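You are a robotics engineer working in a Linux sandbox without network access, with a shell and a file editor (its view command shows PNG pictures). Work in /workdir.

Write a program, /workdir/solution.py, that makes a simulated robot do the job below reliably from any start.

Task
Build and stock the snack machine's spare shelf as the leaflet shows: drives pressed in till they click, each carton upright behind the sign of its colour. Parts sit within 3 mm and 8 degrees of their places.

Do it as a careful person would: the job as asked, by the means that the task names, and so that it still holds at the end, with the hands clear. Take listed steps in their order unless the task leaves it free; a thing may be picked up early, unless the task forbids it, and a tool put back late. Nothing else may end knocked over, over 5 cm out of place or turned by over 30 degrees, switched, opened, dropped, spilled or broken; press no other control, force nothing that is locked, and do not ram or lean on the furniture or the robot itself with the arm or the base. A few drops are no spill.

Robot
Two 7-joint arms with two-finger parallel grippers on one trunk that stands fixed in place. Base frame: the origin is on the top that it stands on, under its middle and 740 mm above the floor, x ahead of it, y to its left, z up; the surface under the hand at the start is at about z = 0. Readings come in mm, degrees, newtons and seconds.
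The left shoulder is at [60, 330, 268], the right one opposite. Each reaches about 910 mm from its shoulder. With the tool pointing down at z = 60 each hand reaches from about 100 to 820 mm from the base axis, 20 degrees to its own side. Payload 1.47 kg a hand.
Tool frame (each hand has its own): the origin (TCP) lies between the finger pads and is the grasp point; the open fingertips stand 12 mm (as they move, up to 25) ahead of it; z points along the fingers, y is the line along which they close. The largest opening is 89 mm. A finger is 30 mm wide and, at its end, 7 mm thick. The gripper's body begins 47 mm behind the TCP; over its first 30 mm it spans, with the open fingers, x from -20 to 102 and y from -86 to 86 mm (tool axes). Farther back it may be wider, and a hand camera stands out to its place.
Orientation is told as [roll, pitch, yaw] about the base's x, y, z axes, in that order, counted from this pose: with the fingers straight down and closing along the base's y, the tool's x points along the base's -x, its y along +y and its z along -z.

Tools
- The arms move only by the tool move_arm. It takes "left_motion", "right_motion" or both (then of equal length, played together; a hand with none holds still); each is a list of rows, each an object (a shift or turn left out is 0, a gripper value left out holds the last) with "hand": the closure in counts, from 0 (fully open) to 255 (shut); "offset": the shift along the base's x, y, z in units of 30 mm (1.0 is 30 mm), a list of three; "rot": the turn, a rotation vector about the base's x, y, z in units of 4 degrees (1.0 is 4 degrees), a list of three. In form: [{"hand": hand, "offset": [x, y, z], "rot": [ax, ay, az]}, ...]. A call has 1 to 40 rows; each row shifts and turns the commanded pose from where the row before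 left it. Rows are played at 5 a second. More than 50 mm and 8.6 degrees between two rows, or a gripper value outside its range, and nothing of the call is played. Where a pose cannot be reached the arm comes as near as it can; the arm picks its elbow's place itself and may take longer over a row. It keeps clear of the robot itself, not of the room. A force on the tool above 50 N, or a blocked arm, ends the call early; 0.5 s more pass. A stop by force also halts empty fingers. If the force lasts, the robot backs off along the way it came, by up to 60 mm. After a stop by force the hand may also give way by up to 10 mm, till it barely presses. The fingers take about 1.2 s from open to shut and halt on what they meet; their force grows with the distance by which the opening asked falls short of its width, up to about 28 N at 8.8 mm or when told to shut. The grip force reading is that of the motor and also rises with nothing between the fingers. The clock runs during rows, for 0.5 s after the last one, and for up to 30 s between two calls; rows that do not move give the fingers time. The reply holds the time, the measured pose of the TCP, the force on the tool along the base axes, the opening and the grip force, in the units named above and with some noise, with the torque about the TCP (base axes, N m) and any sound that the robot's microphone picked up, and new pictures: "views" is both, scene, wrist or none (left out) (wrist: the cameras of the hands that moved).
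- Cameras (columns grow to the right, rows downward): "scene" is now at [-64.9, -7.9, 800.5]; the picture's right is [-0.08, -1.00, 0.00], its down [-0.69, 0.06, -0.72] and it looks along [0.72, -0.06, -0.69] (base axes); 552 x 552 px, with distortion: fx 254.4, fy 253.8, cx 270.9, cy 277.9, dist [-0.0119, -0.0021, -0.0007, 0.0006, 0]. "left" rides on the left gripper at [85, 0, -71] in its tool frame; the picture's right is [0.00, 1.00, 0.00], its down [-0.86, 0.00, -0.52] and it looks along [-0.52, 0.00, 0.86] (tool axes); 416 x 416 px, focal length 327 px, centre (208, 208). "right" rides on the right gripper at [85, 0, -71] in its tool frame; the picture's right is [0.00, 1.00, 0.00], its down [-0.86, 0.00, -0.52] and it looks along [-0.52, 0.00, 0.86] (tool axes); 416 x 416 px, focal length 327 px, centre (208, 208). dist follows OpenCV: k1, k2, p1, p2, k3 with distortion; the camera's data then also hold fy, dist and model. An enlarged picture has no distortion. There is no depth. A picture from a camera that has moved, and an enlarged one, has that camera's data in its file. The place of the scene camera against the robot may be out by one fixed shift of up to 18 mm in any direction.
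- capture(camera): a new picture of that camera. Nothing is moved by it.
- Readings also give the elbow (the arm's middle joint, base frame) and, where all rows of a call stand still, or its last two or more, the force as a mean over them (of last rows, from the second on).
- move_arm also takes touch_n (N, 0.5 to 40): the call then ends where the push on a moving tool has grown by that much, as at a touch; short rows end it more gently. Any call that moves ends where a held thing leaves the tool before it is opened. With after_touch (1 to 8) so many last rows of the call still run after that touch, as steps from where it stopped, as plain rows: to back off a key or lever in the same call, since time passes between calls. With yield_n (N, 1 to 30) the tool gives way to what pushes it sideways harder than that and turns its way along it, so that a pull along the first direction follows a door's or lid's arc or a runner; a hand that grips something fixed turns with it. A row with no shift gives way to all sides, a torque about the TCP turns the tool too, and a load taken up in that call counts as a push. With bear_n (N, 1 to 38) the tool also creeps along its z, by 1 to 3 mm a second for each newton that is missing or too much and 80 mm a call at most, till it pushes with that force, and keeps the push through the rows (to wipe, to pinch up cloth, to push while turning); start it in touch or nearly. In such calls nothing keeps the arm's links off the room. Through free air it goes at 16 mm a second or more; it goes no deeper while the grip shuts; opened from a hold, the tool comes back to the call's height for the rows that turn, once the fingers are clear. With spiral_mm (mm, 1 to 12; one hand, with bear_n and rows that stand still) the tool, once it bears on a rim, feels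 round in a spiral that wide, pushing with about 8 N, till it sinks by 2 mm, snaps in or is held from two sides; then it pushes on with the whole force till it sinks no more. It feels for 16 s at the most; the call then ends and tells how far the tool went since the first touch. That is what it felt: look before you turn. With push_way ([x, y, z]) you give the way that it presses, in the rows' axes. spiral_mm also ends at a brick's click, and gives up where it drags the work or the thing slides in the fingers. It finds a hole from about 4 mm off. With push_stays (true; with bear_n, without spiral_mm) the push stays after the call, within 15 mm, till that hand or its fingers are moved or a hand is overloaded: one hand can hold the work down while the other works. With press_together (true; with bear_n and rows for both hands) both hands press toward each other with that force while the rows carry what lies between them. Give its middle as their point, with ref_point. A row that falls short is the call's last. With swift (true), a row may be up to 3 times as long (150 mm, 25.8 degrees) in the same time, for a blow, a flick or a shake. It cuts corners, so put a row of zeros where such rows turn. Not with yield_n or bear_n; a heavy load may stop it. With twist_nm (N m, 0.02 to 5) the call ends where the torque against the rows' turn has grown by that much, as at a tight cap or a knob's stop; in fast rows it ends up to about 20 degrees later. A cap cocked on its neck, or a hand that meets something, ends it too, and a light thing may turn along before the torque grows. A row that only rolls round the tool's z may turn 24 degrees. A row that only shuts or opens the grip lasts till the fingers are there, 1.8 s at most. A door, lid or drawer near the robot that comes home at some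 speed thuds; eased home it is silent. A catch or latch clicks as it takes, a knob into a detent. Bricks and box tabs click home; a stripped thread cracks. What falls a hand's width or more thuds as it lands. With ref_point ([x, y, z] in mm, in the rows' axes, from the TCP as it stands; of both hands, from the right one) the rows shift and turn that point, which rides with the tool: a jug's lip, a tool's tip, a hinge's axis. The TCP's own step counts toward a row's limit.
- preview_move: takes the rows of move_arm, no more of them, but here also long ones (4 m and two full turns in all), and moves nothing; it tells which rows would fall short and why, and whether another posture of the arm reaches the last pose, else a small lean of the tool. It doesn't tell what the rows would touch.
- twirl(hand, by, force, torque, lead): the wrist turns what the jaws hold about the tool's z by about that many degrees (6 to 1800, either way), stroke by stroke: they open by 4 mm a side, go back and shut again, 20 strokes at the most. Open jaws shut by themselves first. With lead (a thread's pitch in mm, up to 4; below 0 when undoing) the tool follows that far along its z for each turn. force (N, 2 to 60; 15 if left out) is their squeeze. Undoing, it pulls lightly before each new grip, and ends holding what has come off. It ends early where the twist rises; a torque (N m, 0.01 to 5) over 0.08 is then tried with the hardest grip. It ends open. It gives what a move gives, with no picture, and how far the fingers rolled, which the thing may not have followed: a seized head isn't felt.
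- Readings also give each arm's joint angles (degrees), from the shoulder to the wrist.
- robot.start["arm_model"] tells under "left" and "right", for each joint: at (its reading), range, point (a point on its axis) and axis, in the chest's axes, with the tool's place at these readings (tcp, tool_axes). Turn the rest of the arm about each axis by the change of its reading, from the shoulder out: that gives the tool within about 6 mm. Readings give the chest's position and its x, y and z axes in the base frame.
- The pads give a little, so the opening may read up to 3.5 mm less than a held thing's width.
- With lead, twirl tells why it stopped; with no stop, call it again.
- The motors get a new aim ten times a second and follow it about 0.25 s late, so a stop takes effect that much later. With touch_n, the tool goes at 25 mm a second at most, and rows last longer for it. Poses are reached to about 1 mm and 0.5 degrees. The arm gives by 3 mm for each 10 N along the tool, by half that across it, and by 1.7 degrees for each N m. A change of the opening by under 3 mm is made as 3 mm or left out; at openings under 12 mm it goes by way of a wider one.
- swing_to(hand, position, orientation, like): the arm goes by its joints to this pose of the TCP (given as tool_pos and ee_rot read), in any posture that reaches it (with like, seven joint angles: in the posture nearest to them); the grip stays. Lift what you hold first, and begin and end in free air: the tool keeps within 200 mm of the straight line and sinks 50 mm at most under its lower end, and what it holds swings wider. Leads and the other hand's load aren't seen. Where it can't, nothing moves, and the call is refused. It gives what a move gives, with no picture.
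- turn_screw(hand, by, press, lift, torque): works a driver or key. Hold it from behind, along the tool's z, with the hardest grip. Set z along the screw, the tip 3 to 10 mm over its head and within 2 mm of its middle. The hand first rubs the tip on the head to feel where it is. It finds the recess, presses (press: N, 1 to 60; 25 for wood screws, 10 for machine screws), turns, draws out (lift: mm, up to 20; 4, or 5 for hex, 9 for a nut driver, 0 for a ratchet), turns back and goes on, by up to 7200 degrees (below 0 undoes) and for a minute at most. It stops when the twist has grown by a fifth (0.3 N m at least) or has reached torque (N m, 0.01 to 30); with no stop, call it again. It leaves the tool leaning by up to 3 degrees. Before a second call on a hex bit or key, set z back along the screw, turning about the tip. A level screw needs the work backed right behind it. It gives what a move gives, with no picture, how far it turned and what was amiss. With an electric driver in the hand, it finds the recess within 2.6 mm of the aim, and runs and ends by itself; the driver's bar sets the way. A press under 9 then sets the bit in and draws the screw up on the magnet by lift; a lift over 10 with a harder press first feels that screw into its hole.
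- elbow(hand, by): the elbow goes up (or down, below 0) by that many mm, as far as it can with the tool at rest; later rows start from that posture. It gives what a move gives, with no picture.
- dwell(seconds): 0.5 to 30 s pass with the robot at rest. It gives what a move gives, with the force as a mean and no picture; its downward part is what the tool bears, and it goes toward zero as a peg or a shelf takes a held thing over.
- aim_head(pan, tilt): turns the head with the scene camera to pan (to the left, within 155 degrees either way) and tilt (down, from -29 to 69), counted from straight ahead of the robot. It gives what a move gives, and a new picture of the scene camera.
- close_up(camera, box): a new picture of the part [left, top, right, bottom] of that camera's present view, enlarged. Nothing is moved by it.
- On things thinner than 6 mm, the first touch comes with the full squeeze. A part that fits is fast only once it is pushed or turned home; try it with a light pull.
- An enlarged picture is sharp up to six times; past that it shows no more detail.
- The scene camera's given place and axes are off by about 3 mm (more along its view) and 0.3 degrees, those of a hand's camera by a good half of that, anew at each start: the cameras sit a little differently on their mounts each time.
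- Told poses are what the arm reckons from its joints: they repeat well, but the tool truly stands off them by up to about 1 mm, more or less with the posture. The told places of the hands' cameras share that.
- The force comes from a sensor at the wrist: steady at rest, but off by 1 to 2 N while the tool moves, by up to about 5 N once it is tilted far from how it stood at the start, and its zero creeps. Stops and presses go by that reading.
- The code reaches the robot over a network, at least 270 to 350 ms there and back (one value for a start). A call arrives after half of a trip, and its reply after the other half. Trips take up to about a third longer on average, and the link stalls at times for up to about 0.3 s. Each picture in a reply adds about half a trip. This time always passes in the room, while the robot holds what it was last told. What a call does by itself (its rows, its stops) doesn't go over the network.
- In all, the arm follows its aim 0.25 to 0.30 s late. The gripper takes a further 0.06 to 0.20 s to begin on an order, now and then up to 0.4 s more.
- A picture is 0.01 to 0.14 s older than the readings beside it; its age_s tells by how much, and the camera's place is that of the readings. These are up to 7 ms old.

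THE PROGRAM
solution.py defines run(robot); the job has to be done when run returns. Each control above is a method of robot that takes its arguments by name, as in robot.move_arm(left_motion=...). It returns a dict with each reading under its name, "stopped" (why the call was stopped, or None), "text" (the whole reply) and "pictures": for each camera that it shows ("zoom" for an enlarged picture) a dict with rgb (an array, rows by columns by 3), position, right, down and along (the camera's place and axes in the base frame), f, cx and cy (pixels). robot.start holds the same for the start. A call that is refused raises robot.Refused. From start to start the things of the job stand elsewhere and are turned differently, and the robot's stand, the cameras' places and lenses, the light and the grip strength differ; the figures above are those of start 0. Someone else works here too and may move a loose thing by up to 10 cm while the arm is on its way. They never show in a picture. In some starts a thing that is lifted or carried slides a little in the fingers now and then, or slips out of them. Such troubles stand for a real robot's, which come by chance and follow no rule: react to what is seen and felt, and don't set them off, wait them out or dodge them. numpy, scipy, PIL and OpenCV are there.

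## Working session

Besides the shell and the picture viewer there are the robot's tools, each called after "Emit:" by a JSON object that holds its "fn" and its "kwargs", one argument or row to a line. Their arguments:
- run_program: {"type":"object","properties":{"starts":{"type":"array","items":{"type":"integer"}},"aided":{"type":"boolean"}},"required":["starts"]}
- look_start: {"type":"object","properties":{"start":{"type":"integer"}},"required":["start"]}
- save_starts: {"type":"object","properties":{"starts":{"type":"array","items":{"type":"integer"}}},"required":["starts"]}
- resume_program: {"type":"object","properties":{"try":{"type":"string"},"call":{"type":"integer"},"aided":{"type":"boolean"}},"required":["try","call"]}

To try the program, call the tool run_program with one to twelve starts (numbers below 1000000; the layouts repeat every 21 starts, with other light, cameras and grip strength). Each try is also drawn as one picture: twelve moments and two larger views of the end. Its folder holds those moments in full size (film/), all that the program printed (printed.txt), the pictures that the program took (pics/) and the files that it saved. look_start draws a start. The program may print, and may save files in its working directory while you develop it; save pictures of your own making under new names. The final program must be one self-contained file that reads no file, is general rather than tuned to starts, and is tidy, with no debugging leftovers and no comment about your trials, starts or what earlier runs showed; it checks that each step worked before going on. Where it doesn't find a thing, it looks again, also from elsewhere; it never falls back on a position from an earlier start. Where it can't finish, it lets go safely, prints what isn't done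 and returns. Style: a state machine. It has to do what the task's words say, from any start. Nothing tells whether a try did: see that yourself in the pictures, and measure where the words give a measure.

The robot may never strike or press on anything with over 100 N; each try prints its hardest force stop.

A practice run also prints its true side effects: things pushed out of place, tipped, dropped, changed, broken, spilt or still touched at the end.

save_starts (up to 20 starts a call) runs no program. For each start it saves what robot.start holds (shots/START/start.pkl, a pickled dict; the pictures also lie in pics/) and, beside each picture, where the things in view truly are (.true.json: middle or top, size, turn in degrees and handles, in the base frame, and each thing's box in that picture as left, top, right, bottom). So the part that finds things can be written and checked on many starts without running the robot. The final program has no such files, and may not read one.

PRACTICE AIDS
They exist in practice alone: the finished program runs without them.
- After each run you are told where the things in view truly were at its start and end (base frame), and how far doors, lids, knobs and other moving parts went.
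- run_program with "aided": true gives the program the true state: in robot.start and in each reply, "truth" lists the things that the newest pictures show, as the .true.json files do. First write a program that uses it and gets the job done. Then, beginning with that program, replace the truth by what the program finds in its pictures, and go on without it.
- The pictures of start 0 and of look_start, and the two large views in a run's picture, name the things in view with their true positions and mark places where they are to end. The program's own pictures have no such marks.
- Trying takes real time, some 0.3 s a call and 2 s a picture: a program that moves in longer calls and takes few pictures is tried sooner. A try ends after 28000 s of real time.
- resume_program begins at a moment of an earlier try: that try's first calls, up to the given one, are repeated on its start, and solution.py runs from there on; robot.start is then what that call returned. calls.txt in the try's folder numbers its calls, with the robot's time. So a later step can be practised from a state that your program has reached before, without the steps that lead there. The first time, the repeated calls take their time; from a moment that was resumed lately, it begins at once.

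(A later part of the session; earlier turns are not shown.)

```bash
cd /workdir; cat src/e_arm.py
```

```text
# ---------------------------------------------------------------- the arms

class Chain:
    """Kinematics of one arm, from the model that the robot tells."""

    def __init__(self, model, chest, leaflet):
        self.leaflet = leaflet
        self.at, self.range = np.array(model["at"]), np.array(model["range"])
        self.points = apply(chest, model["point"])
        self.axes = np.array([unit(chest[:3, :3] @ axis) for axis in np.array(model["axis"])])
        self.tool = chest @ frame(model["tcp"], Rotation.from_matrix(np.array(model["tool_axes"]).T).as_matrix())
        self.shoulder, self.sense = self.points[0], np.sign(self.axes[0, 2])
        self.span = np.linalg.norm(np.diff(self.points[[1, 3, 5]], axis=0), axis=1).sum()
        wrist = apply(inverse(self.tool), self.points[5])
        self.wrist_back, self.wrist_aside = -wrist[2], np.linalg.norm(wrist[:2])
        self.least = 25.0  # under this angle of the first joint, the shoulder's housing may meet the leaflet

    def keep_off(self):
        """Set the bound for the first joint from where the leaflet stands."""
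        housing = np.linspace(0, 90, 7)[:, None] * self.sense * Y
        self.least = next((angle + 1.0 for angle in range(60, -90, -1)
                           if gap_to_sheet(self.leaflet, self.shoulder + housing @ turn(Z, self.sense * angle).T) < 57), -90.0)

    def slack(self, poses):
        """About how much farther the arm could stretch than these tool poses ask."""
        out = poses[..., :3, 3] - self.wrist_back * poses[..., :3, 2] - self.shoulder
        along = np.sum(out * poses[..., :3, 2], -1)
        return self.span - np.hypot(along, np.sqrt(np.maximum(np.sum(out * out, -1) - along ** 2, 0)) - self.wrist_aside)

    def forward(self, angles):
        axes, place = np.eye(3), np.zeros(3)
        points, lines = np.empty((7, 3)), np.empty((7, 3))
        for joint in range(7):
            points[joint], lines[joint] = axes @ self.points[joint] + place, axes @ self.axes[joint]
            axes = axes @ turn(self.axes[joint], angles[joint] - self.at[joint])
            place = points[joint] - axes @ self.points[joint]
        return frame(place, axes) @ self.tool, points, lines

    def bearing(self, pose):
        """Direction from the shoulder to the wrist, in degrees."""
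        wrist = apply(pose, (0, 0, -230)) - self.shoulder
        return math.degrees(math.atan2(wrist[1], wrist[0]))

    def correction(self, angles, pose, joints):
        """The least turn of these joints toward a tool pose, and how far off the tool is."""
        tool, points, lines = self.forward(angles)
        error = np.concatenate([pose[:3, 3] - tool[:3, 3], 200 * cv2.Rodrigues(pose[:3, :3] @ tool[:3, :3].T)[0][:, 0]])
        slopes = np.hstack([np.cross(lines, tool[:3, 3] - points), 200 * lines]).T * joints
        step = np.degrees(slopes.T @ np.linalg.solve(slopes @ slopes.T + 60 * np.eye(6), error))
        return step * min(1.0, 25 / max(np.abs(step).max(), 1e-9)), np.linalg.norm(error)

    def converge(self, angles, pose, fixed):
        """The joint angles near these for a tool pose, with one joint fixed, or None."""
        for _ in range(25):
            step, error = self.correction(angles, pose, np.arange(7) != fixed)
            if error < 0.5:
                return angles
            angles = angles + step
            angles[3] = max(angles[3], 26)
        return None

    def solve(self, pose, least=-90.0):
        """Joint angles for a tool pose, with the elbow as straight up as the leaflet allows, or None."""
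        if self.slack(pose) < 0:
            return None
        angles = np.array([self.sense * self.bearing(pose), 20, 0, 95, 0, 75, 0.0])
        angles[6] = -self.sense * wrap(heading(pose) - heading(self.forward(angles)[0]))
        angles, found, widest = self.converge(angles, pose, 2), None, -1.0
        for first in max(least, self.least + 8) + np.arange(0, 57, 8):
            if angles is not None and angles[0] < first:
                angles = self.converge(angles + (first - angles[0]) * np.array([1, 0, -1, 0, 0, 0, 0]), pose, 0)
            if angles is None or not self.allows(angles):
                break
            gap = gap_to_sheet(self.leaflet, self.flank(angles))
            if gap >= widest:
                found, widest = np.append(angles[:6], wrap(angles[6])), gap
            if gap < widest or gap > 67:
                break
        return found

    def allows(self, angles):
        inside = (angles > self.range[:, 0] + 4) & (angles < self.range[:, 1] - 4)
        return inside[:6].all() and abs(wrap(angles[6])) < 168 and angles[3] > 36

    def track(self, angles, poses):
        """The joint angles that the robot will pick along these poses: it turns its joints as little as it can."""
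        for pose in poses:
            for _ in range(3):
                angles = angles + self.correction(angles, pose, 1)[0]
            yield angles

    def links(self, angles):
        """Points along the upper arm, the forearm and the wrist."""
        tool, points, _ = self.forward(angles)
        joints = [points[1], points[3], points[4], apply(tool, (0, 0, -230))]
        return np.vstack([np.linspace(a, b, 9)[1:] for a, b in zip(joints, joints[1:])])

    def flank(self, angles):
        """Points along the inner side of the upper arm, which slants up from the shoulder's housing."""
        _, points, lines = self.forward(angles)
        return np.linspace(points[1] + 90 * self.sense * lines[1], points[1] + 0.65 * (points[2] - points[1]), 12)


def lean_of(pose):
    """The rotation that takes a tool pointing straight down to this one's direction."""
    return aligning(-Z, pose[:3, 2])


def heading(pose):
    """The tool's yaw once its lean is taken out."""
    return yaw_of(lean_of(pose).T @ pose[:3, :3] @ DOWN)


def straight(start, end, step=45.0, spin=None, about=None):
    """Poses on the straight way from start to end, or on the arc about a point.

    `spin` is the turn about the vertical, if not the short one.
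    """
    spin = wrap(heading(end) - heading(start)) if spin is None else spin
    leans = rotvec(lean_of(start)), rotvec(lean_of(end))

    def place(share):
        line = start[:3, 3] * (1 - share) + end[:3, 3] * share
        if about is None:
            return line
        radius = math.dist(start[:2, 3], about[:2]) * (1 - share) + math.dist(end[:2, 3], about[:2]) * share
        return (*about[:2] + radius * unit(line[:2] - about[:2]), line[2])

    def poses(count):
        return [frame(place(s), cv2.Rodrigues(leans[0] * (1 - s) + leans[1] * s)[0] @ tool_axes(heading(start) + spin * s))
                for s in np.linspace(0, 1, count + 1)]

    trial = poses(8)
    turning = 8 * max(angle_of(a[:3, :3].T @ b[:3, :3]) for a, b in zip(trial, trial[1:]))
    return poses(max(1, math.ceil(max(np.linalg.norm(end[:3, 3] - start[:3, 3]) / step, turning / 8.3))))[1:]


def looking_at(point, distance, yaw, pitch):
    """The tool pose whose camera has the point in its middle."""
    axes = tool_axes(yaw, pitch)
    return frame(np.asarray(point, float) - axes @ (CAMERA_PLACE + CAMERA_ALONG * distance), axes)


def counts_for(width):
    return 255 if width <= 0 else int(round(np.clip((WIDEST - width) / 0.35, 0, 255)))


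class Arm:
    """One arm with its gripper and camera."""

    def __init__(self, cell, side):
        self.cell, self.side = cell, side
        start = cell.robot.start
        chest = frame(start["chest position"], np.array(start["chest axes"]).T)
        self.chain = Chain(start["arm_model"][side], chest, cell.leaflet)
        self.sign = 1 if side == "left" else -1
        self.aim = self.pose  # the commanded pose, which the arm settles around
        self.rest = frame((420, self.sign * 430, 370), tool_axes(self.sign * 150))
        self.camera, self.bracket = Camera(), inverse(self.pose) @ told_pose(start["pictures"][side])
        self.wide = View(start["pictures"][side], self.camera, self.pose @ self.bracket)
        self.held, self.grip = None, None  # the part in the fingers and its pose in the tool's frame

    def read(self, name):
        return np.array(self.cell.readings[f"{self.side}_{name}"], float)

    @property
    def pose(self):
        roll, pitch, yaw = self.read("ee_rot")
        return frame(self.read("tool_pos"), tool_axes(yaw, pitch, roll))

    @property
    def width(self):
        return float(self.read("gripper_width"))

    @property
    def fingers(self):
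        return Body(finger_shape(int(np.clip(round(self.width), 0, 89))), self.pose)

    @property
    def limbs(self):
        """Generous bodies round the upper arm, the forearm and the wrist."""
        joints = self.chain.forward(self.read("joint angles"))[1][[1, 3, 4]]
        ends = [*joints, apply(self.pose, -230 * Z)]
        return [Body(limb_shape(round(np.linalg.norm(b - a), -1)), frame(a, aligning(Z, unit(b - a))))
                for a, b in zip(ends, ends[1:])]

    @property
    def bulk(self):
        """Points of the hand and of what it holds, in the tool's frame."""
        load = [apply(self.grip, self.held.shape.skin)] if self.held else []
        return np.vstack([self.fingers.shape.vertices, HAND.skin[::8]] + load)

    def is_at(self, pose, within=2.5):
        return np.linalg.norm(self.pose[:3, 3] - pose[:3, 3]) < within and angle_of(inverse(self.pose) @ pose) < within

    def room(self, angles):
        """How far the middles of the links are from the leaflet and from the height of the things on the table."""
        links = self.chain.links(angles)
        return min(links[:16, 2].min() - 90, gap_to_sheet(self.cell.leaflet, links))

    def is_clear(self, angles, spare=0):
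        return self.room(angles) > 60 + spare and gap_to_sheet(self.cell.leaflet, self.chain.flank(angles)) > 58 + spare

    def strain(self, pose):
        """What it costs the arm to hold this pose; infinite if it is out of reach or leaves the links too little room."""
        angles = self.chain.solve(pose)
        if angles is None or not self.is_clear(angles, 4):
            return math.inf
        return max(0, 55 - angles[3]) / 15 + max(0, 20 - abs(angles[5])) / 8 + (max(0, 95 - self.room(angles)) / 20) ** 2

    def safe_rows(self, poses):
        """How many of these poses the arm can follow before it comes too near anything or its elbow swings out."""
        safe = (angles[0] > self.chain.least + 2 and angles[2] < 40 and self.is_clear(angles)
                for angles in self.chain.track(self.read("joint angles"), poses))
        return sum(itertools.takewhile(bool, safe))

    def skeleton(self, pose):
        """Points along the middle of the arm and the hand, for a pose within reach."""
        angles = self.chain.solve(pose)
        hand = apply(pose, [(0, 0, 0), (0, 0, -75), (0, 0, -150), CAMERA_PLACE])
        return hand if angles is None else np.vstack([self.chain.links(angles), hand])

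    def spin_to(self, pose):
        """The turn about the vertical to this pose that keeps the last joint within its range."""
        short = wrap(heading(pose) - heading(self.aim))
        angles = self.chain.solve(pose)
        last = angles[6] if angles is not None else self.sign * (heading(pose) - self.chain.bearing(pose)) % 360 - 180
        wanted = self.sign * (last - self.read("joint angles")[6]) + self.chain.bearing(pose) - self.chain.bearing(self.aim)
        return short + 360 * round((wanted - short) / 360)

    def rows(self, poses):
        return [{"offset": ((b[:3, 3] - a[:3, 3]) / 30).tolist(),
                 "rot": (np.degrees(rotvec(b[:3, :3] @ a[:3, :3].T)) / 4).tolist()}
                for a, b in zip([self.aim] + poses, poses)]

    def arrived(self, aim, trust=0.2):
        """Keep the estimate of the commanded pose in step with the measured one."""
        pose = self.pose
        off = np.concatenate([pose[:3, 3] - aim[:3, 3], rotvec(pose[:3, :3] @ aim[:3, :3].T)])
        self.aim = frame(aim[:3, 3] + trust * off[:3], cv2.Rodrigues(trust * off[3:])[0] @ aim[:3, :3])

    def follow(self, poses, opening=None, **options):
        """Move through the poses, one row each. Ends at a stop or where the arm falls short; gives the last reply."""
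        poses = straight(self.aim, poses[0], 49) + poses[1:]
        for first in range(0, len(poses), 40):
            part = poses[first:first + 40]
            rows = self.rows(part)
            if opening is not None:
                rows[0]["hand"] = counts_for(opening)
            reply = self.cell.call("move_arm", **{f"{self.side}_motion": rows}, **options)
            if reply["stopped"] or not self.is_at(part[-1], 5):
                self.aim = self.pose
                break
            self.arrived(part[-1])
        return reply

    def posture(self, pose, goal):
        """Joint angles for a pose from which the arm can go on to the goal."""
        there = self.chain.solve(goal)
        angles = None if there is None or there[0] < self.chain.least + 9 or there[2] > -1 else self.chain.solve(pose, there[0])
        return self.chain.solve(pose) if angles is None else angles

    def swing(self, pose, goal):
        """Go by the joints to this pose over a goal, with the elbow up, so high that the hand doesn't dip on the way."""
        angles, now = self.posture(pose, goal), self.read("joint angles")
        if angles is None:
            return
        lowest = min(apply(self.chain.forward(now + share * (angles - now))[0], self.bulk)[:, 2].min()
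                     for share in np.linspace(0, 1, 9))
        rise = Z * max(0.0, CRUISE - 8 - lowest)
        if rise.any():
            self.move(shifted(self.aim, rise))
        orientation = Rotation.from_matrix(pose[:3, :3] @ DOWN).as_euler("xyz", degrees=True)
        self.cell.call("swing_to", hand=self.side, position=(pose[:3, 3] + rise).tolist(),
                       orientation=orientation.tolist(), like=angles.tolist())
        self.arrived(shifted(pose, rise))

    def square_up(self, goal):
        """Left to itself the elbow wanders aside: bring it back up while the hand is empty and aloft."""
        angles, now = self.posture(self.aim, goal), self.read("joint angles")
        aloft = apply(self.aim, self.bulk)[:, 2].min() > CRUISE - 8
        if aloft and not self.held and angles is not None and abs(angles[2] - now[2]) > 25 and abs(angles[6] - now[6]) < 90:
            self.swing(self.aim, goal)

    def move(self, pose, step=45.0, **options):
        return self.follow(straight(self.aim, pose, step), **options)

    def set_opening(self, width):
        return self.cell.call("move_arm", **{f"{self.side}_motion": [{"hand": counts_for(width)}]})

    def look(self):
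        picture = self.follow([self.aim], views="wrist")["pictures"][self.side]
        return View(picture, self.camera, self.pose @ self.bracket, [self.fingers], self.cell.trays)
```

```bash
cd /workdir; cat src/g_cell.py
```

```text
# ---------------------------------------------------------------- the robot among the things

DECK_DRIFT = spread(4, 4, 0.02, 0.005, 0.005, 1.0)
IN_PLACE = spread(1, 1, 0.4, 2, 1, 1.5)
FIXED = spread(*[0.01] * 6)
CLUTTER_HEIGHT = 50.0  # how high the things are taken to be that have no part in the job


class Cell:
    """The robot, and what it has seen of the things around it."""

    def __init__(self, robot):
        self.robot, self.readings = robot, robot.start
        self.head, self.panorama = Camera(), None
        self.deck, self.leaflet = Body(DECK, None, "deck"), Body(LEAFLET, None, "leaflet")
        self.tray, self.rack = self.trays = [Body(PLAIN_TRAY, None, "tray"), Body(RACK_TRAY, None, "rack")]
        self.left, self.right = self.arms = [Arm(self, "left"), Arm(self, "right")]
        self.sounds, self.emptied, self.trays_seen, self.clutter = "", [], None, 0.0
        self.parts = [Part(kind, colour) for kind in KINDS.values() for colour in kind.shapes
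                      for _ in range(len(PLACES[kind.name]) // len(kind.shapes))]

    def call(self, name, **arguments):
        reply = getattr(self.robot, name)(**arguments)
        if "left_tool_pos" in reply:
            self.readings = reply
        self.sounds += str(reply.get("heard") or "")
        for arm in self.arms:
            if arm.held:
                arm.held.pose = arm.pose @ arm.grip
        return reply

    def bodies(self, *less):
        things = [self.deck, self.leaflet, self.tray, self.rack] + self.parts
        return [thing for thing in things if thing.pose is not None and thing not in less]

    def scenery(self, *less):
        return [TABLE] + self.bodies(*less)

    # ---- moving

    def relief_for(self, arm):
        """What a load has to pass over, if all of that is known."""
        if arm.held and all(part.pose is not None for part in self.parts):
            return Relief(self.bodies(arm.held, self.leaflet), self.clutter)
        return None

    def aloft(self, arm, pose, relief=None):
        """This tool pose, raised so far that the hand and its load clear everything."""
        points = apply(pose, arm.bulk)
        cruise = max([CRUISE] + [body.vertices[:, 2].max() + 17 for body in self.bodies(arm.held, self.leaflet)])
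        rise = max(0.0, HEADROOM - relief.room(points, 30) if relief else cruise - points[:, 2].min())
        while gap_to_sheet(self.leaflet, points + Z * rise) < 30:
            rise += 15
        return shifted(pose, Z * rise)

    def travel(self, arm, goal, opening=None, stay_up=False):
        """Go up, across and down to a pose, with the other arm out of the way. Tells whether the hand got there.

        Where rows would bring the arm's links too near something, the rest of the way is gone by the joints.
        """
        for other in self.arms:
            if other is not arm and goal is not arm.rest and not other.held:
                self.park(other)
        arm.square_up(arm.aim)
        relief = self.relief_for(arm)
        end = self.aloft(arm, goal, relief) if stay_up else goal
        way = [arm.aim] + straight(arm.aim, end, 40, arm.spin_to(end), None if arm.held else arm.chain.shoulder)
        heights = np.array([self.aloft(arm, pose, relief)[2, 3] for pose in way])
        heights = maximum_filter1d(heights, 3, mode="nearest") if relief else heights
        heights = np.minimum(np.maximum.accumulate(heights), np.maximum.accumulate(heights[::-1])[::-1])
        corners = [arm.aim] + [shifted(pose, Z * (z - pose[2, 3])) for pose, z in zip(way, heights)] + [end]
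        poses = [pose for a, b in zip(corners, corners[1:]) if np.abs(a - b).max() > 1e-3 for pose in straight(a, b, 48)]
        whole = poses + straight(end, goal)
        safe = arm.safe_rows(whole)
        if arm.follow(poses[:safe] or [arm.aim], opening)["stopped"]:
            return False
        if safe < len(whole) or not arm.is_at(end, 12):
            arm.move(self.aloft(arm, arm.aim))
            arm.swing(self.aloft(arm, end), goal)
        arm.square_up(goal)
        if not arm.is_at(end) and math.dist(arm.pose[:2, 3], end[:2, 3]) < 15:
            arm.move(end)
        return arm.is_at(end, 5)

    def park(self, arm):
        if not arm.is_at(arm.rest, 10):
            self.travel(arm, arm.rest)

    def free_spot(self, arm, pose):
        """The tool's pose for setting its load down, turned as at this pose, where nothing else stands."""
        relief, tool = Relief(self.bodies(arm.held), self.clutter), pose @ inverse(arm.grip)
        options = []
        for x, y in itertools.product(range(380, 621, 40), arm.sign * np.arange(0, 521, 40)):
            points = apply(tool, arm.bulk) + (x - pose[0, 3], y - pose[1, 3], 0)
            over = shifted(tool, (x - pose[0, 3], y - pose[1, 3], -relief.room(points, 25)))
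            options.append((over[2, 3] + abs(y) / 50 + 10 * arm.strain(shifted(over, CRUISE * Z)), over))
        return min(options, key=lambda option: option[0])[1]

    # ---- looking

    def look_at(self, arm, point, distance, yaw, pitch):
        """A view of the point, from the nearest direction to the given one that the arm can take."""
        for swing, lean in itertools.product((0, 25, -25, 50, -50, 80, -80, 120, -120), (pitch, 0, -15)):
            pose = self.aloft(arm, looking_at(point, distance, yaw + swing, lean))
            if arm.strain(pose) < 2:
                self.travel(arm, pose, None if arm.held else WIDEST)
                return arm.look()
        return None

    def look_round(self, point, distance, first_yaw=90, sides=2):
        """Views of a point from several sides, by the nearer hand."""
        arm = self.left if point[1] > 0 else self.right
        views = [self.look_at(arm, point, distance, arm.sign * (first_yaw + 90 * side), 8) for side in range(sides)]
        return [view for view in views if view]

    def look_closer(self, part):
        """Views of a fitted part from that side of the deck on which no carton can hide it."""
        yaw = yaw_of(self.deck.pose) + (90 if part.place[1, 3] < -20 else -90)
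        arm = self.left if part.centre[1] + 200 * math.sin(math.radians(yaw)) > 0 else self.right
        views = [self.look_at(arm, part.centre, 240, yaw + aside, 8) for aside in (-40, 40)]
        return [view for view in views if view]

    def zoom(self, point, radius, arm=None):
        """An enlarged view of the surroundings of a point, from this arm's camera or else from the head."""
        wide = arm.wide if arm else self.panorama
        if arm:
            wide.told = arm.pose @ arm.bracket
        half = min(wide.f * radius / wide.local(point)[2], wide.size.min() / 2 - 1)
        middle = np.clip(wide.project(point), half, wide.size - half - 1)
        corners = [int(round(value)) for value in (*(middle - half), *(middle + half))]
        picture = self.call("close_up", camera=arm.side if arm else "scene", box=corners)["pictures"]["zoom"]
        hands = [other.fingers for other in self.arms] + [Body(HAND, other.pose) for other in self.arms if other is not arm]
        hands += [limb for other in self.arms if other is not arm for limb in other.limbs]
        return View(picture, wide.camera, wide.told if arm else told_pose(picture), hands, self.trays)

    def post_witness(self, busy, pose):
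        """Bring the free hand to where its camera sees the face of a thin part at this pose. Gives that arm, or None."""
        arm = self.left if busy is self.right else self.right
        point = apply(pose, 30 * Z)
        taken = np.vstack([busy.skeleton(busy.pose), busy.skeleton(shifted(busy.pose, point - busy.pose[:3, 3]))])
        options = []
        for bearing, distance in itertools.product(arm.sign * np.arange(40, 141, 10), (430, 500)):
            tool = looking_at(point, distance, bearing + 180, -22)
            cost = arm.strain(tool) + 3 * abs(turn(Z, bearing)[:, 0] @ pose[:3, 0]) ** 2 + distance / 500
            if cost < math.inf and self.aloft(arm, tool)[2, 3] < tool[2, 3] + 1 and cdist(arm.skeleton(tool), taken).min() > 170:
                options.append((cost, tool))
        if not options:
            return None
        self.travel(arm, min(options, key=lambda option: option[0])[1], WIDEST)
        return arm

    def views_of(self, part, arm, witness=None):
        """Views of a part from the hand that is at it, from the head and from a witness."""
        views = [arm.look(), self.zoom(part.centre, 160)]
        return views + ([self.zoom(part.centre, max(110, part.shape.radius + 30), witness)] if witness else [])

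    def overview(self):
        """Views from the head of both halves of the table."""
        for arm in self.arms:
            if not arm.held:
                self.park(arm)
        if self.panorama is None:
            picture = self.call("aim_head", pan=0, tilt=57)["pictures"]["scene"]
            self.panorama = View(picture, self.head, told_pose(picture))
        return [self.zoom((480, y, 0), 380) for y in (310, -310)]

    # ---- the deck, the trays and the leaflet

    def spot_deck(self, views):
        sights = [(view, open_labels(view, [])) for view in views]
        self.deck.pose = matches(DECK, spins(0, 360, 4), sights, (500, 0, 3.5), (170, 330), 4)[0][1]

    def match_deck(self, view, reach):
        yaw = yaw_of(self.deck.pose)
        self.deck.pose = matches(DECK, spins(yaw - 6, yaw + 7, 1.5), [(view, open_labels(view, []))],
                                 (*self.deck.pose[:2, 3], 3.5), reach, 2)[0][1]

    def calibrate_hand(self, arm):
        """Settle how the hand's camera sits, from three views of the deck."""
        sides = ((170, 0), (90, 22), (10, 0)) if arm is self.left else ((-150, 5), (-70, 22), (10, 0))
        views = [self.look_at(arm, self.deck.centre, 290, yaw, pitch) for yaw, pitch in sides]
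        if None in views:
            return False
        arm.camera.mount = np.eye(4)
        self.match_deck(views[1], 40)
        tools = [view.extra[0].pose for view in views]
        return calibrate(arm.camera, ON_MOUNT, views, self.deck, LYING_FLAT, [TABLE], tools) > 0.6

    def calibrate_head(self, views, seen):
        """Settle where the head's camera is, given where it first showed the deck."""
        told = views[0].told
        self.head.mount = inverse(told) @ shifted(told, self.deck.pose[:3, 3] - seen[:3, 3]) @ self.head.mount
        return calibrate(self.head, ON_HEAD, views, self.deck, FIXED, [TABLE]) > 0.5

    def spot_trays(self, views):
        """The poses in which these views from the head show the plain tray and the rack."""
        sights, poses = [(view, open_labels(view, [self.deck])) for view in views], []
        for tray, y in ((self.tray, 330), (self.rack, -300)):
            body = Body(tray.shape, matches(PLAIN_TRAY, spins(-20, 21, 2), sights, (490, y, 0), (120, 220), 4)[0][1])
            fit(body, views, [TABLE, self.deck], LYING_FLAT, spans=(6, 4, 2))
            poses.append(body.pose)
        return poses

    def inspect(self, tray):
        """Look closely at a tray and at what is on it."""
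        views = self.look_round(tray.centre + 15 * Z, *((330, 45) if tray is self.rack else (400, 90)))
        fit(tray, views, [TABLE, self.deck], LYING_FLAT, spans=(8, 4, 2))
        self.refresh(views)

    def follow_trays(self):
        """See from the head whether a tray was pushed; what stood on it has then gone along."""
        earlier, self.trays_seen = self.trays_seen, self.spot_trays(self.overview())
        for tray, before, now in zip(self.trays, earlier, self.trays_seen):
            move = now @ inverse(before)
            if np.linalg.norm(apply(move, tray.vertices) - tray.vertices, axis=1).max() > 3:
                for part in self.parts:
                    if part.place is None and part.pose is not None and level_at([tray], *part.centre[:2]):
                        part.pose = move @ part.pose
                self.emptied = [move @ slot for slot in self.emptied] if tray is self.rack else self.emptied
                tray.pose = move @ tray.pose
                self.inspect(tray)

    def spot_leaflet(self):
        view = self.zoom((200, 0, 60), 400)
        sights = [(view, open_labels(view, [self.deck]))]
        self.leaflet.pose = resting(LEAFLET, np.eye(3), 200, 0, 0)
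        for reach in (150, 30):
            self.leaflet.pose = matches(LEAFLET, spins(-24, 25, 3), sights, (*self.leaflet.centre[:2], 0), reach, 5)[0][1]
        fit(self.leaflet, [view], [TABLE], LYING_FLAT, spans=(10, 6, 3))

    def map_clutter(self):
        """Mark where the head sees neither the bare table nor a known thing: something else lies there, or the table ends."""
        if any(part.pose is None for part in self.parts):
            return
        cells = np.moveaxis(np.mgrid[2:Relief.SIZE[0]:5, 2:Relief.SIZE[1]:5], 0, -1) + Relief.CORNER
        strange = np.zeros(cells.shape[:2], np.uint8)
        for view in self.overview():
            pixels = np.round(view.project(np.pad(cells, ((0, 0), (0, 0), (0, 1))))).astype(int)
            seen = view.inside(pixels)
            labels = open_labels(view, self.bodies())[pixels[seen, 1], pixels[seen, 0]]
            strange[seen] |= ~np.isin(labels, [LABELS.index("table"), LABELS.index("hidden")])
        strange = cv2.dilate(cv2.erode(strange, np.ones((5, 5))), np.ones((7, 7)))
        self.clutter = CLUTTER_HEIGHT * np.kron(strange, np.ones((5, 5), np.float32))

    def carry_along(self):
        """Keep the fitted parts with the deck."""
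        for part in self.parts:
            if part.place is not None:
                part.pose = self.deck.pose @ part.place

    def find_deck(self):
        """Look for the deck anew, from the head and then from close by."""
        self.spot_deck(self.overview())
        self.carry_along()
        arm = next((arm for arm in self.arms if arm.held), None) or (self.left if self.deck.centre[1] > 0 else self.right)
        view = self.look_at(arm, self.deck.centre, 300, arm.sign * 90, 15)
        return view is not None and self.follow_deck([view])

    def follow_deck(self, views):
        """Refit the deck on these views; false if it isn't where it was."""
        before, fits = self.deck.pose, []
        for shift in (0 * X, 7 * Y, -7 * Y, 7 * X, -7 * X):
            self.deck.pose = before @ frame(shift)
            self.carry_along()
            fits.append((fit(self.deck, views, self.scenery(), DECK_DRIFT, spans=(7, 4, 3)), self.deck.pose))
            if fits[0][0] > 0.72:
                break
        share, pose = max(fits, key=lambda found: found[0])
        self.deck.pose = pose if share > 0.5 else before
        self.carry_along()
        return share > 0.5

    def fit_with_deck(self, part, views, expected, about, deviation, spans):
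        """Fit a part and the deck together, trusting the first view's pose. Gives the share of the part's outline found."""
        others, unknowns = drifting(views[1:])
        views, part.pose = views[:1] + others, expected
        unknowns += [(self.deck, self.deck.pose, frame(self.deck.centre), DECK_DRIFT), (part, expected, about, deviation)]
        for span in spans:
            outlines = [(body, Outline(view, body, self.scenery(), spacing).search(min(span, widest)))
                        for body, spacing, widest in ((part, 3, 12), (self.deck, 6, 5)) for view in views]
            adjust(unknowns, outlines, span / 2.5)
        found = np.concatenate([outline.agreement(part.pose, 2) for _, outline in outlines[:len(views)]])
        return found.sum() / max(len(found), 20)

    def sight_load(self, arm, views, grip):
        """Measure how the held part, first taken with this grip, now sits in the fingers; it may have slid down."""
        fits, deck = [], self.deck.pose
        guesses = [(arm.held.pose, (4, 3, 2.5), 0.03)]
        guesses += [(shifted(arm.pose @ grip, -slid * way_out(arm.pose)), (10, 6, 4, 2.5), -slid / 150) for slid in (0, 7, 14, 21)]
        for expected, spans, favour in guesses:
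            self.deck.pose = deck
            share = self.fit_with_deck(arm.held, views, expected, arm.pose, IN_FINGERS, spans)
            fits.append((share + favour, arm.held.pose, self.deck.pose))
            if max(found[0] for found in fits) > (0.75 if len(fits) > 1 else 0.98):
                break
        share, arm.held.pose, self.deck.pose = max(fits, key=lambda found: found[0])
        arm.grip = inverse(arm.pose) @ arm.held.pose
        self.carry_along()
        return share

    # ---- the parts

    def slot_of(self, part):
        """The slot of the rack in which a part stands, or None."""
        slots = [self.rack.pose @ slot for slot in RACKS.get(part.kind.name, ())]
        return next((slot for slot in slots if np.linalg.norm(slot[:3, 3] - part.pose[:3, 3]) < 9 and part.pose[2, 2] > 0.9), None)

    def open_slots(self, part, views):
        """The slots of the deck, well seen in these views, into which a thin part may have fallen."""
        return [slot for slot in (self.deck.pose @ place for place in PLACES[part.kind.name])
                if sum(view.inside(view.project(apply(slot, part.shape.vertices))).all() for view in views) > 1
                and all(np.linalg.norm(body.pose[:3, 3] - slot[:3, 3]) > 8 for body in self.bodies())]

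    def stands_in(self, part, slot, views):
        """Whether a part stands or leans in this slot; sets its pose."""
        for lean, play, least in ((0, 0.5, 0.68), (14, 4, 0.82), (-14, 4, 0.82)):
            part.pose = slot @ frame(5 * Z, turn(X, lean)) @ frame(-5 * Z)
            if fit(part, views, self.scenery(part), spread(0.6, 0.6, 0.1, play, 0.05, 0.5), part.pose, (5, 3, 2), True) > least:
                return True
        return False

    def confirm(self, part, views, least=0.5):
        """Whether a loose part still lies where it was seen, by this share of its outline; refines its pose."""
        before, slot = part.pose, self.slot_of(part)
        if slot is not None:
            found = self.stands_in(part, slot, views) or part.colour in LANE_COLOURS and self.tinted(part, slot, views)
        else:
            share = settle(part, views, self.scenery(part))
            found = (share > least and clearance(part, self.scenery(part)) > -7
                     and (share > 0.9 or part.colour == "steel" or self.colour_share(part, views) > 0.15))
        part.pose = part.pose if found else before
        return found

    def tinted(self, part, pose, views):
        """Whether the part's colour shows at this pose, which it is then given."""
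        part.pose = pose
        return self.colour_share(part, views) > 0.3

    @staticmethod
    def colour_share(part, views):
        score, area = support_for(part, [(view, open_labels(view, [])) for view in views])
        return score / max(area, 1.0)

    def count_rack(self, views):
        """Find the thin parts in the slots of the rack."""
        for name, slots in RACKS.items():
            for slot in [self.rack.pose @ slot for slot in slots]:
                missing = [Part(part.kind, part.colour, slot) for part in self.parts if part.kind.name == name and part.pose is None]
                taken = [body.pose for body in self.bodies(self.rack)] + self.emptied
                if not missing or any(np.linalg.norm(pose[:3, 3] - slot[:3, 3]) < 15 for pose in taken):
                    continue
                best = max(missing, key=lambda part: self.colour_share(part, views))
                if (name != "sign" or self.colour_share(best, views) > 0.1) and self.confirm(best, views):
                    next(part for part in self.parts if part.name == best.name and part.pose is None).pose = best.pose

    def seeds_for(self, part, views):
        """Places where these views show patches of the part's colour that nothing known accounts for."""
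        known = self.bodies(self.tray, self.rack, self.deck)
        label = {"black": "dark", "steel": "light", "white": "light"}.get(part.colour, part.colour)
        seeds = []
        for seed in blobs([(view, open_labels(view, known, part.colour)) for view in views], label, 0.7 * part.shape.high[2], 200):
            seeds += [seed] if all(np.linalg.norm(seed - other) > 25 for other in seeds) else []
        return seeds

    def pick_out(self, views):
        """Find the missing parts that these views show."""
        for part in sorted(self.parts, key=lambda part: -np.prod(part.shape.high - part.shape.low)):
            if part.pose is not None:
                continue
            others = self.scenery()
            if part.kind.thin:
                locate_plate(part, views, others, self.open_slots(part, views))
            else:
                finds = [(locate(part, views, others, seed), part.pose) for seed in self.seeds_for(part, views)[:5]]
                part.pose = max(finds, key=lambda find: find[0])[1] if finds else None
            if part.pose is not None and (part.kind.thin or part.kind.marks):
                tell_top(part, views, others)

    def refresh(self, views):
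        """Bring the loose parts up to date with these views."""
        for part in self.parts:
            if part.place is None and part.pose is not None:
                showing = [view for view in views if view.inside(view.project(part.vertices), 8).all()
                           and len(Outline(view, part, self.scenery()).points) > 20]
                if showing and not self.confirm(part, showing):
                    part.lose()
        self.count_rack(views)
        self.pick_out(views)

    def search(self, part):
        """Look for a missing part: where it was, then wherever the head sees its colour, then all over."""
        def places():
            if part.last_seen is not None:
                yield part.last_seen, 280, 30, 3
                yield part.last_seen, 380, 75, 3
            for seed in self.seeds_for(part, self.overview())[:4]:
                yield seed, 300, 45, 2
            for y in (400, 130, -130, -400):
                yield (500, y, 20), 400, 20, 3

        self.follow_trays()
        for place in places() if part.pose is None else ():
            self.refresh(self.look_round(*place))
            if part.pose is not None:
                break
        return part.pose is not None

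    def is_over_deck(self, part):
        return any(level_at([self.deck], *vertex[:2]) for vertex in part.vertices)

    def is_covered(self, part):
        """Whether a loose part lies over much of this one."""
        points = apply(part.pose, part.shape.skin)
        loose = Relief([other for other in self.parts if other.place is None and other.pose is not None])
        return np.mean(loose.under(points, 15) > points[:, 2]) > 0.2

    def sits_right(self, part, views):
        """Whether a fitted part shows in its place."""
        share = self.fit_with_deck(part, views, part.pose, frame(part.centre), IN_PLACE, (5, 3, 2.5)) if views else 0
        off = difference(part.pose, self.deck.pose @ part.place, frame(part.centre))
        self.carry_along()
        end_up = abs(off[2]) + abs(off[4]) * part.shape.high[0]
        return share > 0.55 and np.linalg.norm(off[:3]) < 3.5 and np.linalg.norm(off[3:]) < math.radians(8) and end_up < 5.5
```

```bash
cd /workdir; cat src/f_plan.py; cat t41.py
```

```text
# ---------------------------------------------------------------- planning

CRUISE = 120.0  # empty hands pass this high over the table
HEADROOM = 22.0  # loads pass this high over what is under them
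STAND_OFF = 90.0  # a hand comes to and leaves a hand-over along its fingers, by this much


class Relief:
    """The heights of bodies, and of the ground that they stand on, on a grid of 1 mm."""

    CORNER, SIZE = np.array([0, -850]), np.array([950, 1700])

    def __init__(self, bodies, ground=0.0):
        self.heights, self.widened = np.full(self.SIZE, ground, np.float32), {}
        for body in bodies:
            for corners, planes in zip(body.shape.corners, body.shape.planes):
                self.add(apply(body.pose, corners), planes @ inverse(body.pose))

    def add(self, corners, planes):
        low = np.clip(np.floor(corners[:, :2].min(0) - self.CORNER), 0, self.SIZE - 1).astype(int)
        high = np.clip(np.ceil(corners[:, :2].max(0) - self.CORNER), 0, self.SIZE - 1).astype(int) + 1
        x, y = np.ogrid[low[0]:high[0], low[1]:high[1]]
        top = np.full(high - low, corners[:, 2].max())
        for a, b, c, d in planes[planes[:, 2] > 0.2]:
            top = np.minimum(top, -(a * (x + self.CORNER[0]) + b * (y + self.CORNER[1]) + d) / c)
        under = np.zeros(high - low, np.uint8)
        paint(under, (corners[:, :2] - self.CORNER - low)[:, ::-1], 1)
        patch = self.heights[low[0]:high[0], low[1]:high[1]]
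        np.maximum(patch, top * under, out=patch, casting="unsafe")

    def under(self, points, margin):
        """The greatest height within this margin of each point."""
        if margin not in self.widened:
            outline = cv2.MORPH_ELLIPSE if margin < 10 else cv2.MORPH_RECT
            self.widened[margin] = cv2.dilate(self.heights, cv2.getStructuringElement(outline, (2 * margin + 1,) * 2))
        cells = np.clip(points[:, :2] - self.CORNER + 0.5, 0, self.SIZE - 1).astype(int)
        return self.widened[margin][cells[:, 0], cells[:, 1]]

    def room(self, points, margin):
        return float((points[:, 2] - self.under(points, margin)).min())

    def tightness(self, points):
        """What it costs to bring these points down from above; infinite if they would touch something."""
        cost = math.inf
        for margin, price in ((1, 2.5), (3, 0.7), (5, 0.25), (9, 0.0)):
            if self.room(points, margin) < 1.5:
                break
            cost = price
        return cost


class Hold:
    """A way to hold a part: `tool` is the tool's pose in the part's frame.

    A hold that `skims` takes a lying plate by its edges, with the fingertips down on what it lies on.
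    """

    def __init__(self, tool, width, cost, skims=False):
        self.tool, self.width, self.cost, self.skims = tool, width, cost, skims
        self.feelers = apply(tool, gripper_corners(self.opening(3.5)))

    def opening(self, gap):
        return round(min(max(self.width + 2 * gap, 13), WIDEST))


def both_ways(tips, aside, axis, ahead, width, cost, skims=False):
    """The two holds, half a turn of the wrist apart, whose fingertips end at this point."""
    return [Hold(frame(tips - ahead * tip_length(width), np.column_stack([aside * side, axis * side, ahead])),
                 width, cost, skims) for side in (1, -1)]


def face_holds(kind):
    """Pinches all round each pair of faces, with their cost: small, shallow or lopsided contacts cost more."""
    for index, ranges, dislike in kind.faces:
        axis, width, centre = np.eye(3)[index], round(np.ptp(ranges[index])), ranges.mean(1)
        lines = [np.arange(a + 0.5, b, 1.0) if k != index else centre[k:k + 1] for k, (a, b) in enumerate(ranges)]
        face = np.stack(np.meshgrid(*lines), -1).reshape(-1, 3) - centre
        for angle in range(0, 360, 10):
            ahead = turn(axis, angle) @ (Y if index == 2 else -Z)
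            aside = np.cross(axis, ahead)
            along, across = face @ ahead, face @ aside
            for offset in np.array([0, -0.3, 0.3, -0.7, 0.7]) * min(across.max(), 60):
                strip = np.abs(across - offset) < 14
                for depth in (9, 14.5, 21, 28):
                    tip = along[strip].min() + depth
                    touch = face[strip & (along < tip - 1)]
                    if len(touch) >= 60 and tip <= along.max() + 6:
                        lopsided = abs((touch.mean(0) + centre - kind.shape.centre) @ aside)
                        cost = dislike + 200 / len(touch) + (28 - depth) / 14 + lopsided / 30 + abs(offset) / 60
                        yield from both_ways(centre + aside * offset + ahead * tip, aside, axis, ahead, width, cost)


def edge_holds(kind):
    """Pinches of a plate across its edges, square to it or askew for one that lies at a slope."""
    size = kind.shape.high - kind.shape.low
    for index, normal, slope in itertools.product((0, 2), (Y, -Y), (0, -15, 15, -30, 30)):
        if size[index] < 70:
            aside = np.cross(np.eye(3)[index], normal)
            axis, ahead = turn(aside, slope) @ np.eye(3)[index], turn(aside, slope) @ normal
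            tips = kind.shape.centre + ahead * (((kind.shape.vertices - kind.shape.centre) @ ahead).max() - 1.8)
            half = size[2 - index] / 2
            for offset in [*np.linspace(8 - half, half - 8, 2 * int((half - 8) / 12) + 3), half + 2, -half - 2]:
                if abs(offset) < 100:
                    cost = 1 + abs(offset) / 35 + abs(slope) / 10 + 1.5 * (abs(offset) > half)
                    yield from both_ways(tips + aside * offset, aside, axis, ahead, round(size @ np.abs(axis)), cost, True)


@functools.cache
def holds_for(kind):
    return list(face_holds(kind)) + (list(edge_holds(kind)) if kind.thin else [])


@functools.cache
def go_together(giver, taker):
    """Whether two grippers keep clear of each other while one takes a part from the other."""
    between = inverse(taker.tool) @ giver.tool
    points = apply(between, gripper_points(giver.width, giver.opening(6)))
    return 55 < angle_between(between[:3, 2], Z) < 140 and all(
        shape.gap(points + away, 15) > least for away in (0, 20 * Z, 45 * Z, -20 * between[:3, 2], -45 * between[:3, 2])
        for shape, least in ((finger_shape(taker.opening(8)), 6), (finger_shape(taker.width), 6), (HAND, 12)))


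def tilt_of(tool):
    return angle_between(tool[:3, 2], -Z)


def way_out(tool):
    """The direction in which open fingers leave a part: as nearly upward as lies between them."""
    return unit(Z - tool[:3, 1] * tool[2, 1])


class Transfer:
    """One carry: an arm takes the part with a hold and puts it down at a pose, which may be its place."""

    def __init__(self, arm, hold, take_opening, leave_opening, target, cost):
        self.arm, self.hold, self.target, self.cost = arm, hold, target, cost
        self.take_opening, self.leave_opening = take_opening, leave_opening
        self.final = False
        self.relay = None  # the other arm's carry, if the target is where that one takes the part over


# Shut fingers come down by a lying plate's edge at `start` and push it along with their narrow side.
Nudge = collections.namedtuple("Nudge", "arm start shift")


class Planner:
    """Plans how to bring one part to its place past the other bodies, setting it down on the way if need be."""

    GOOD_ENOUGH, EXTRA_CARRY, LAST_RESORT, STEEPEST, PATIENCE = 5.0, 2.0, 17.0, 72, 1500

    def __init__(self, part, arms, relief, goals, spots, shunned):
        self.part, self.arms, self.relief, self.goals = part, arms, relief, goals
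        self.holds = [hold for hold in holds_for(part.kind) if hold not in shunned]
        self.tools = np.array([hold.tool for hold in self.holds])
        self.costs = np.array([hold.cost for hold in self.holds])
        self.feelers = np.array([hold.feelers for hold in self.holds])
        self.spots = spots
        self.known = {}

    def rough(self, pose, comfort):
        """For each arm and hold, the cost of its tilt with the part at this pose; infinite if plainly impossible."""
        tools = pose @ self.tools
        tilts = np.degrees(np.arccos(np.clip(-tools[:, 2, 2], -1, 1)))
        raised = tools + frame(Z * CRUISE) - np.eye(4)
        fits = np.array([arm.chain.slack(raised) > 10 for arm in self.arms])
        fits &= (tilts < self.STEEPEST) & (np.abs(tools[:, 2, 1]) < 0.6)
        rest = np.flatnonzero(fits.any(0))
        points = apply(pose, self.feelers[rest].reshape(-1, 3))
        blocked = (points[:, 2] - self.relief.under(points, 1) < 1.5).reshape(len(rest), self.feelers.shape[1]).any(1)
        fits[:, rest[blocked]] = False
        return np.where(fits, (tilts / comfort) ** 2, np.inf)

    def clears_part(self, pose, tool, hold, opening):
        """Whether the gripper gets to and from the hold without brushing the part itself."""
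        shape, out = self.part.shape, way_out(tool) @ pose[:3, :3]
        fingers, shut = (apply(hold.tool, finger_shape(width).skin) for width in (opening, hold.width + 2))
        return (shape.gap(shut, 3) > 0.3 and shape.gap(apply(hold.tool, HAND.skin), 3) > 1
                and HAND.gap(apply(inverse(hold.tool), shape.skin), 3) > 1
                and all(shape.gap(fingers + out * rise, 3) > 1.5 for rise in (0, 6, 12, 20, 30, 45)))

    def room_for(self, pose, hold, gaps):
        """The cost and the opening for the gripper to be at the part at this pose."""
        key = (pose.tobytes(), hold, gaps)
            tool, options = pose @ hold.tool, []
            for gap, price in gaps:
                points = apply(tool, gripper_points(hold.width, hold.opening(gap)))
                if abs(tool[2, 1]) > 0.05:
                    points = np.vstack([points, points + 30 * way_out(tool)])
                options.append((price + self.relief.tightness(points) * (0.7 + gap / 20), hold.opening(gap)))
            self.known[key] = next((option for option in sorted(options) if option[0] < math.inf
                                    and self.clears_part(pose, tool, hold, option[1])), (math.inf, None))

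    def reach_cost(self, arm, pose, hold):
        key = (pose.tobytes(), hold, arm)
            tool = pose @ hold.tool
            self.known[key] = arm.strain(tool)
            if self.known[key] < math.inf:
                self.known[key] = max(self.known[key], arm.strain(shifted(tool, Z * CRUISE)))

    def taking(self, start, hold):
        gaps = ((14, 0), (8, 0.2), (4, 0.6)) if self.part.kind.thin and not hold.skims else ((8, 0), (4, 0.6))
        return self.room_for(start, hold, gaps)

    def leaving(self, target, hold):
        return self.room_for(target, hold, ((6, 0), (3.5, 0.2)))

    def transfer(self, start, targets, comfort, limit):
        """The cheapest carry from a pose to one of the targets, if there is one below the limit."""
        best, taking = None, self.costs + self.rough(start, 35)
        if taking.min() >= limit or not targets:
            return None
        bounds = np.array([taking + self.rough(target, comfort) for target in targets])
        order = np.argsort(bounds, axis=None)[:self.PATIENCE]
        for which, side, index in zip(*np.unravel_index(order, bounds.shape)):
            arm, hold, target, cost = self.arms[side], self.holds[index], targets[which], bounds[which, side, index]
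            if cost >= limit:
                break
            cost += self.taking(start, hold)[0] + (0.0 if arm.sign * (start[1, 3] - target[1, 3]) > 0 else 0.5)
            cost += self.leaving(target, hold)[0] if cost < limit else 0
            for pose in (start, target):
                cost += self.reach_cost(arm, pose, hold) if cost < limit else 0
            if cost < limit:
                best = Transfer(arm, hold, self.taking(start, hold)[1], self.leaving(target, hold)[1], target, cost)
                limit = cost - 0.1
        return best

    def ends(self, arm, poses, comfort, room, count):
        """The cheapest holds of one arm on the part at any of these poses, as (cost, hold, pose)."""
        bounds = np.array([self.costs + self.rough(pose, comfort)[self.arms.index(arm)] for pose in poses])
        found = []
        for which, index in zip(*np.unravel_index(np.argsort(bounds, axis=None)[:self.PATIENCE], bounds.shape)):
            hold, pose, cost = self.holds[index], poses[which], bounds[which, index]
            if cost == math.inf or len(found) == count:
                break
            cost += room(pose, hold)[0]
            cost += self.reach_cost(arm, pose, hold) if cost < math.inf else 0
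            found += [(cost, hold, pose)] if cost < math.inf else []
        return found

    def meeting(self, holds):
        """The cost and the part's pose for the left and the right hand to have these two holds on it at once."""
        left, right = (hold.tool[:3, 2] for hold in holds)
        down, across = unit(left + right), unit(right - left)
        axes = np.array([np.cross(across, -down), across, -down])
        options = []
        for y, yaw in itertools.product((0, -90, 90), (0, -30, 30)):
            pose = frame((510, y, 0), turn(Z, yaw) @ axes)
            points = np.vstack([apply(pose @ hold.tool, gripper_corners(hold.width)) for hold in holds]
                               + [apply(pose, self.part.shape.vertices)])
            pose = shifted(pose, Z * (CRUISE - points[:, 2].min()))
            options.append((sum(arm.strain(shifted(pose @ hold.tool, -back * pose[:3, :3] @ hold.tool[:3, 2]))
                                for arm, hold in zip(self.arms, holds) for back in (0, STAND_OFF)), pose))
            if options[-1][0] < 0.5:
                break
        return min(options, key=lambda option: option[0])

    def relay(self, start, limit):
        """The cheapest way for one arm to take the part and hand it to the other, which puts it in its place."""
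        pairs, price = [], self.EXTRA_CARRY if self.part.kind.handed else self.LAST_RESORT
        for giver, taker in (self.arms, self.arms[::-1]):
            takes = self.ends(giver, [start], 35, self.taking, 24)
            leaves = self.ends(taker, self.goals, 15, self.leaving, 60) if takes and self.goals else []
            pairs += [(a[0] + b[0] + price, giver, a[1], taker, b[1], b[2]) for a in takes for b in leaves]
        best = None
        for cost, giver, first, taker, second, goal in sorted(pairs, key=lambda pair: pair[0]):
            if cost < limit and go_together(first, second):
                strain, pose = self.meeting((first, second)[::giver.sign])
                if cost + strain < limit:
                    limit = cost + strain - 0.1
                    best = Transfer(giver, first, self.taking(start, first)[1], first.opening(6), pose, cost + strain)
                    best.relay = Transfer(taker, second, second.opening(8), self.leaving(goal, second)[1], goal, 0)
                    best.relay.final = True
        return best

    def stages(self, axes):
        """Poses with these axes, turned every way, on the free spots."""
        for x, y in self.spots:
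            level = float(self.relief.under(np.array([[x, y]]), 1)[0])
            poses = [resting(self.part.shape, spin @ axes, x, y, level) for spin in spins(0, 360, 30)]
            feet = np.vstack([apply(pose, self.part.shape.vertices) for pose in poses])
            if level <= TRAY_TOP and np.ptp([*self.relief.under(feet, 12), *self.relief.under(feet, 1), level]) < 1:
                yield poses

    def plan(self, start, carries=3):
        """The first carry of the cheapest way found; its cost is that of the whole way."""
        best = self.transfer(start, self.goals, 15, 12)
        if best:
            best.final = True
        if self.part.kind.handed and not (best and best.cost < self.GOOD_ENOUGH):
            best = self.relay(start, best.cost if best else 20) or best
        if carries == 1 or best and best.cost < (12 if self.part.kind.thin or best.relay else self.GOOD_ENOUGH):
            return best
        rests = sorted(self.part.kind.rests + [ON_BACK, ON_SIDES[1]], key=lambda rest: -rest[2] @ start[2, :3])
        options = [(UPRIGHT, 1)] + [(rests[0], carries - 1)] * (rests[0] is not UPRIGHT and carries > 2)
        options += [(rest, 2) for rest in self.part.kind.rests[1:3] if carries > 2 and rest is not rests[0]]
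        if self.part.kind.thin:
            options = [(max((ON_FRONT, ON_BACK), key=lambda rest: rest[2] @ start[2, :3]), 1)]
        for axes, further in options:
            found = 0
            for poses in itertools.islice(self.stages(axes), 40):
                first = self.transfer(start, poses, 35, (best.cost if best else 30) - self.EXTRA_CARRY - 0.5)
                rest = first and self.plan(first.target, further)
                if rest and (not best or first.cost + rest.cost + self.EXTRA_CARRY < best.cost):
                    best, first.cost = first, first.cost + rest.cost + self.EXTRA_CARRY
                found += bool(rest)
                if found == (5 if further == 1 else 2):
                    break
            if best and best.cost < 11:
                break
        if not self.part.kind.handed and not (best and best.cost < self.LAST_RESORT):
            best = self.relay(start, best.cost if best else 2 * self.LAST_RESORT) or best
        return best

    def bedding(self, pose):
        """The points of a plate but for its rim, which may well lie against something."""
        shape = self.part.shape
        return apply(pose, np.clip(shape.skin, shape.low + (3, 0, 3), shape.high - (3, 0, 3)))

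    def slides(self, start):
        """Pushes by which a lying plate runs into nothing, as (where the fingertips start, their shift, the plate's poses).

        Pushed in the middle of an edge it slides; pushed near the end of a long edge it swings about its other end.
        """
        shape, least = self.part.shape, min(self.relief.room(self.bedding(start), 1), 0) - 2
        spots = [(X, 0), (-X, 0), *itertools.product((Z, -Z), (0, 0.7, -0.7))]
        for (edge, share), slant in itertools.product(spots, (0, -8, 8, -20, 20, -40, 40)):
            point, pivot = apply(start, shape.centre + (shape.high - shape.centre) * [edge + share * X, -share * X])
            way, poses = turn(Z, slant) @ unit(start[:3, :3] @ -edge * (1, 1, 0)), []
            for distance in range(5, 46 if share or abs(slant) > 20 else 151, 5):
                swing = aligning(unit((point - pivot) * (1, 1, 0)), unit((point + way * distance - pivot) * (1, 1, 0)))
                poses.append((frame(pivot - swing @ pivot, swing) if share else frame(way * distance)) @ start)
                points = self.bedding(poses[-1])[shape.skin[:, 0] * share >= 0]
                if self.relief.room(points, 1) < least or not 330 < points[:, 0].mean() < 650:
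                    break
                if distance % 15 == 0:
                    yield point - way * (20 + abs(slant) / 8) - Z * shape.high[1], way * (distance + 5), (poses[-1], poses[-3])

    def ease_at(self, pose):
        """The cost of taking a plate that has come to lie level at about this pose."""
        shape, level = self.part.shape, aligning(pose[:3, 1] * np.sign(pose[2, 1]), Z) @ pose[:3, :3]
        pose = resting(shape, level, *apply(pose, shape.centre)[:2], 0)
        pose = shifted(pose, -Z * self.relief.room(self.bedding(pose), 1))
        return min((end[0] for arm in self.arms for end in self.ends(arm, [pose], 35, self.taking, 2)), default=math.inf)

    def pushes(self, tips, shift):
        """The nudges by which the fingertips can go from here by this shift, each with its cost."""
        for arm, side in itertools.product(self.arms[::1 if tips[1] > 0 else -1], (1, -1)):
            first = frame(tips + Z * tip_length(0), np.column_stack([side * unit(shift), np.cross(side * unit(shift), Z), -Z]))
            points = np.vstack([apply(shifted(first, shift * share), gripper_points(0, 0)) for share in np.linspace(0, 1, 8)])
            cost = 2 * self.relief.tightness(points[points[:, 2] > tips[2] + 20])
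            if (cost < math.inf and self.relief.room(points, 1) > -1.5
                    and all(arm.strain(shifted(first, by)) < 3 for by in (0 * Z, shift, CRUISE * Z))):
                yield cost, Nudge(arm, first, shift)

    def nudge(self, start):
        """How best to push a plate out from where the fingers find no room at its edges, or None."""
        options = []
        for tips, shift, (after, short) in self.slides(start) if self.part.kind.thin and abs(start[2, 1]) > 0.85 else ():
            for price, push in itertools.islice(self.pushes(tips, shift), 1):
                cost, length = self.ease_at(after), np.linalg.norm(shift)
                cost += min(2, self.ease_at(short) - cost) + angle_of(inverse(start) @ after) / 30 if cost < math.inf else 0
                options.append((price + min(cost + length / 70, 20 - length / 70), push))
        return min(options, key=lambda option: option[0])[1] if options else None
from replay import *
import multiprocessing as mp
IN_PLAY=spread(0.8,0.5,0.4,3,1,0.7)
def work(run):
    R=recs(run); out=[]; log=open(f'runs/{run}/log.txt').read()
    for i,r in enumerate(R):
        if r['name']!='sits_right' or not r['views']: continue
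        m=re.search(r'sits_right r%d [a-z ]+ (True|False) (\S+) .*tilt (\d+) '%i,log)
        if not m: continue
        tilt=int(m[3])
        if r['part'] is None or not 6<=r['part']<=13 or (tilt<3 and i%3): continue
        c,p,vs,_=replay(run,i,R)
        if not p.kind.thin: continue
        deck=c.deck.pose; res=[]
        for lean in (0,8,-8):
            c.deck.pose=deck; c.carry_along(); foot=p.pose@frame(3*Z)
            s=c.fit_with_deck(p,vs,foot@frame(axes=turn(X,lean))@frame(-3*Z),foot,IN_PLAY,(4,3,2.5))
            place=c.deck.pose@p.place; off=difference(p.pose,place,place@frame(3*Z))*(1,1,1,57,57,57)
            top=apply(inverse(place)@p.pose,Z*p.shape.high[2])[1]
            res.append((s,top,off))
        out.append((run,i,p.kind.name,tilt,len(vs),m[1],float(m[2]),res))
    return out
if __name__=='__main__':
    print([p.name for p in Cell(type('R',(),dict(start=pickle.load(open('shots/1/start.pkl','rb'))))).parts])
    runs=sorted(os.path.basename(d) for d in glob.glob('runs/02[3568]_start*'))
    with mp.Pool(2) as P: A=sum(P.map(work,runs,1),[])
    pickle.dump(A,open('lean.pkl','wb')); print(len(A))
```

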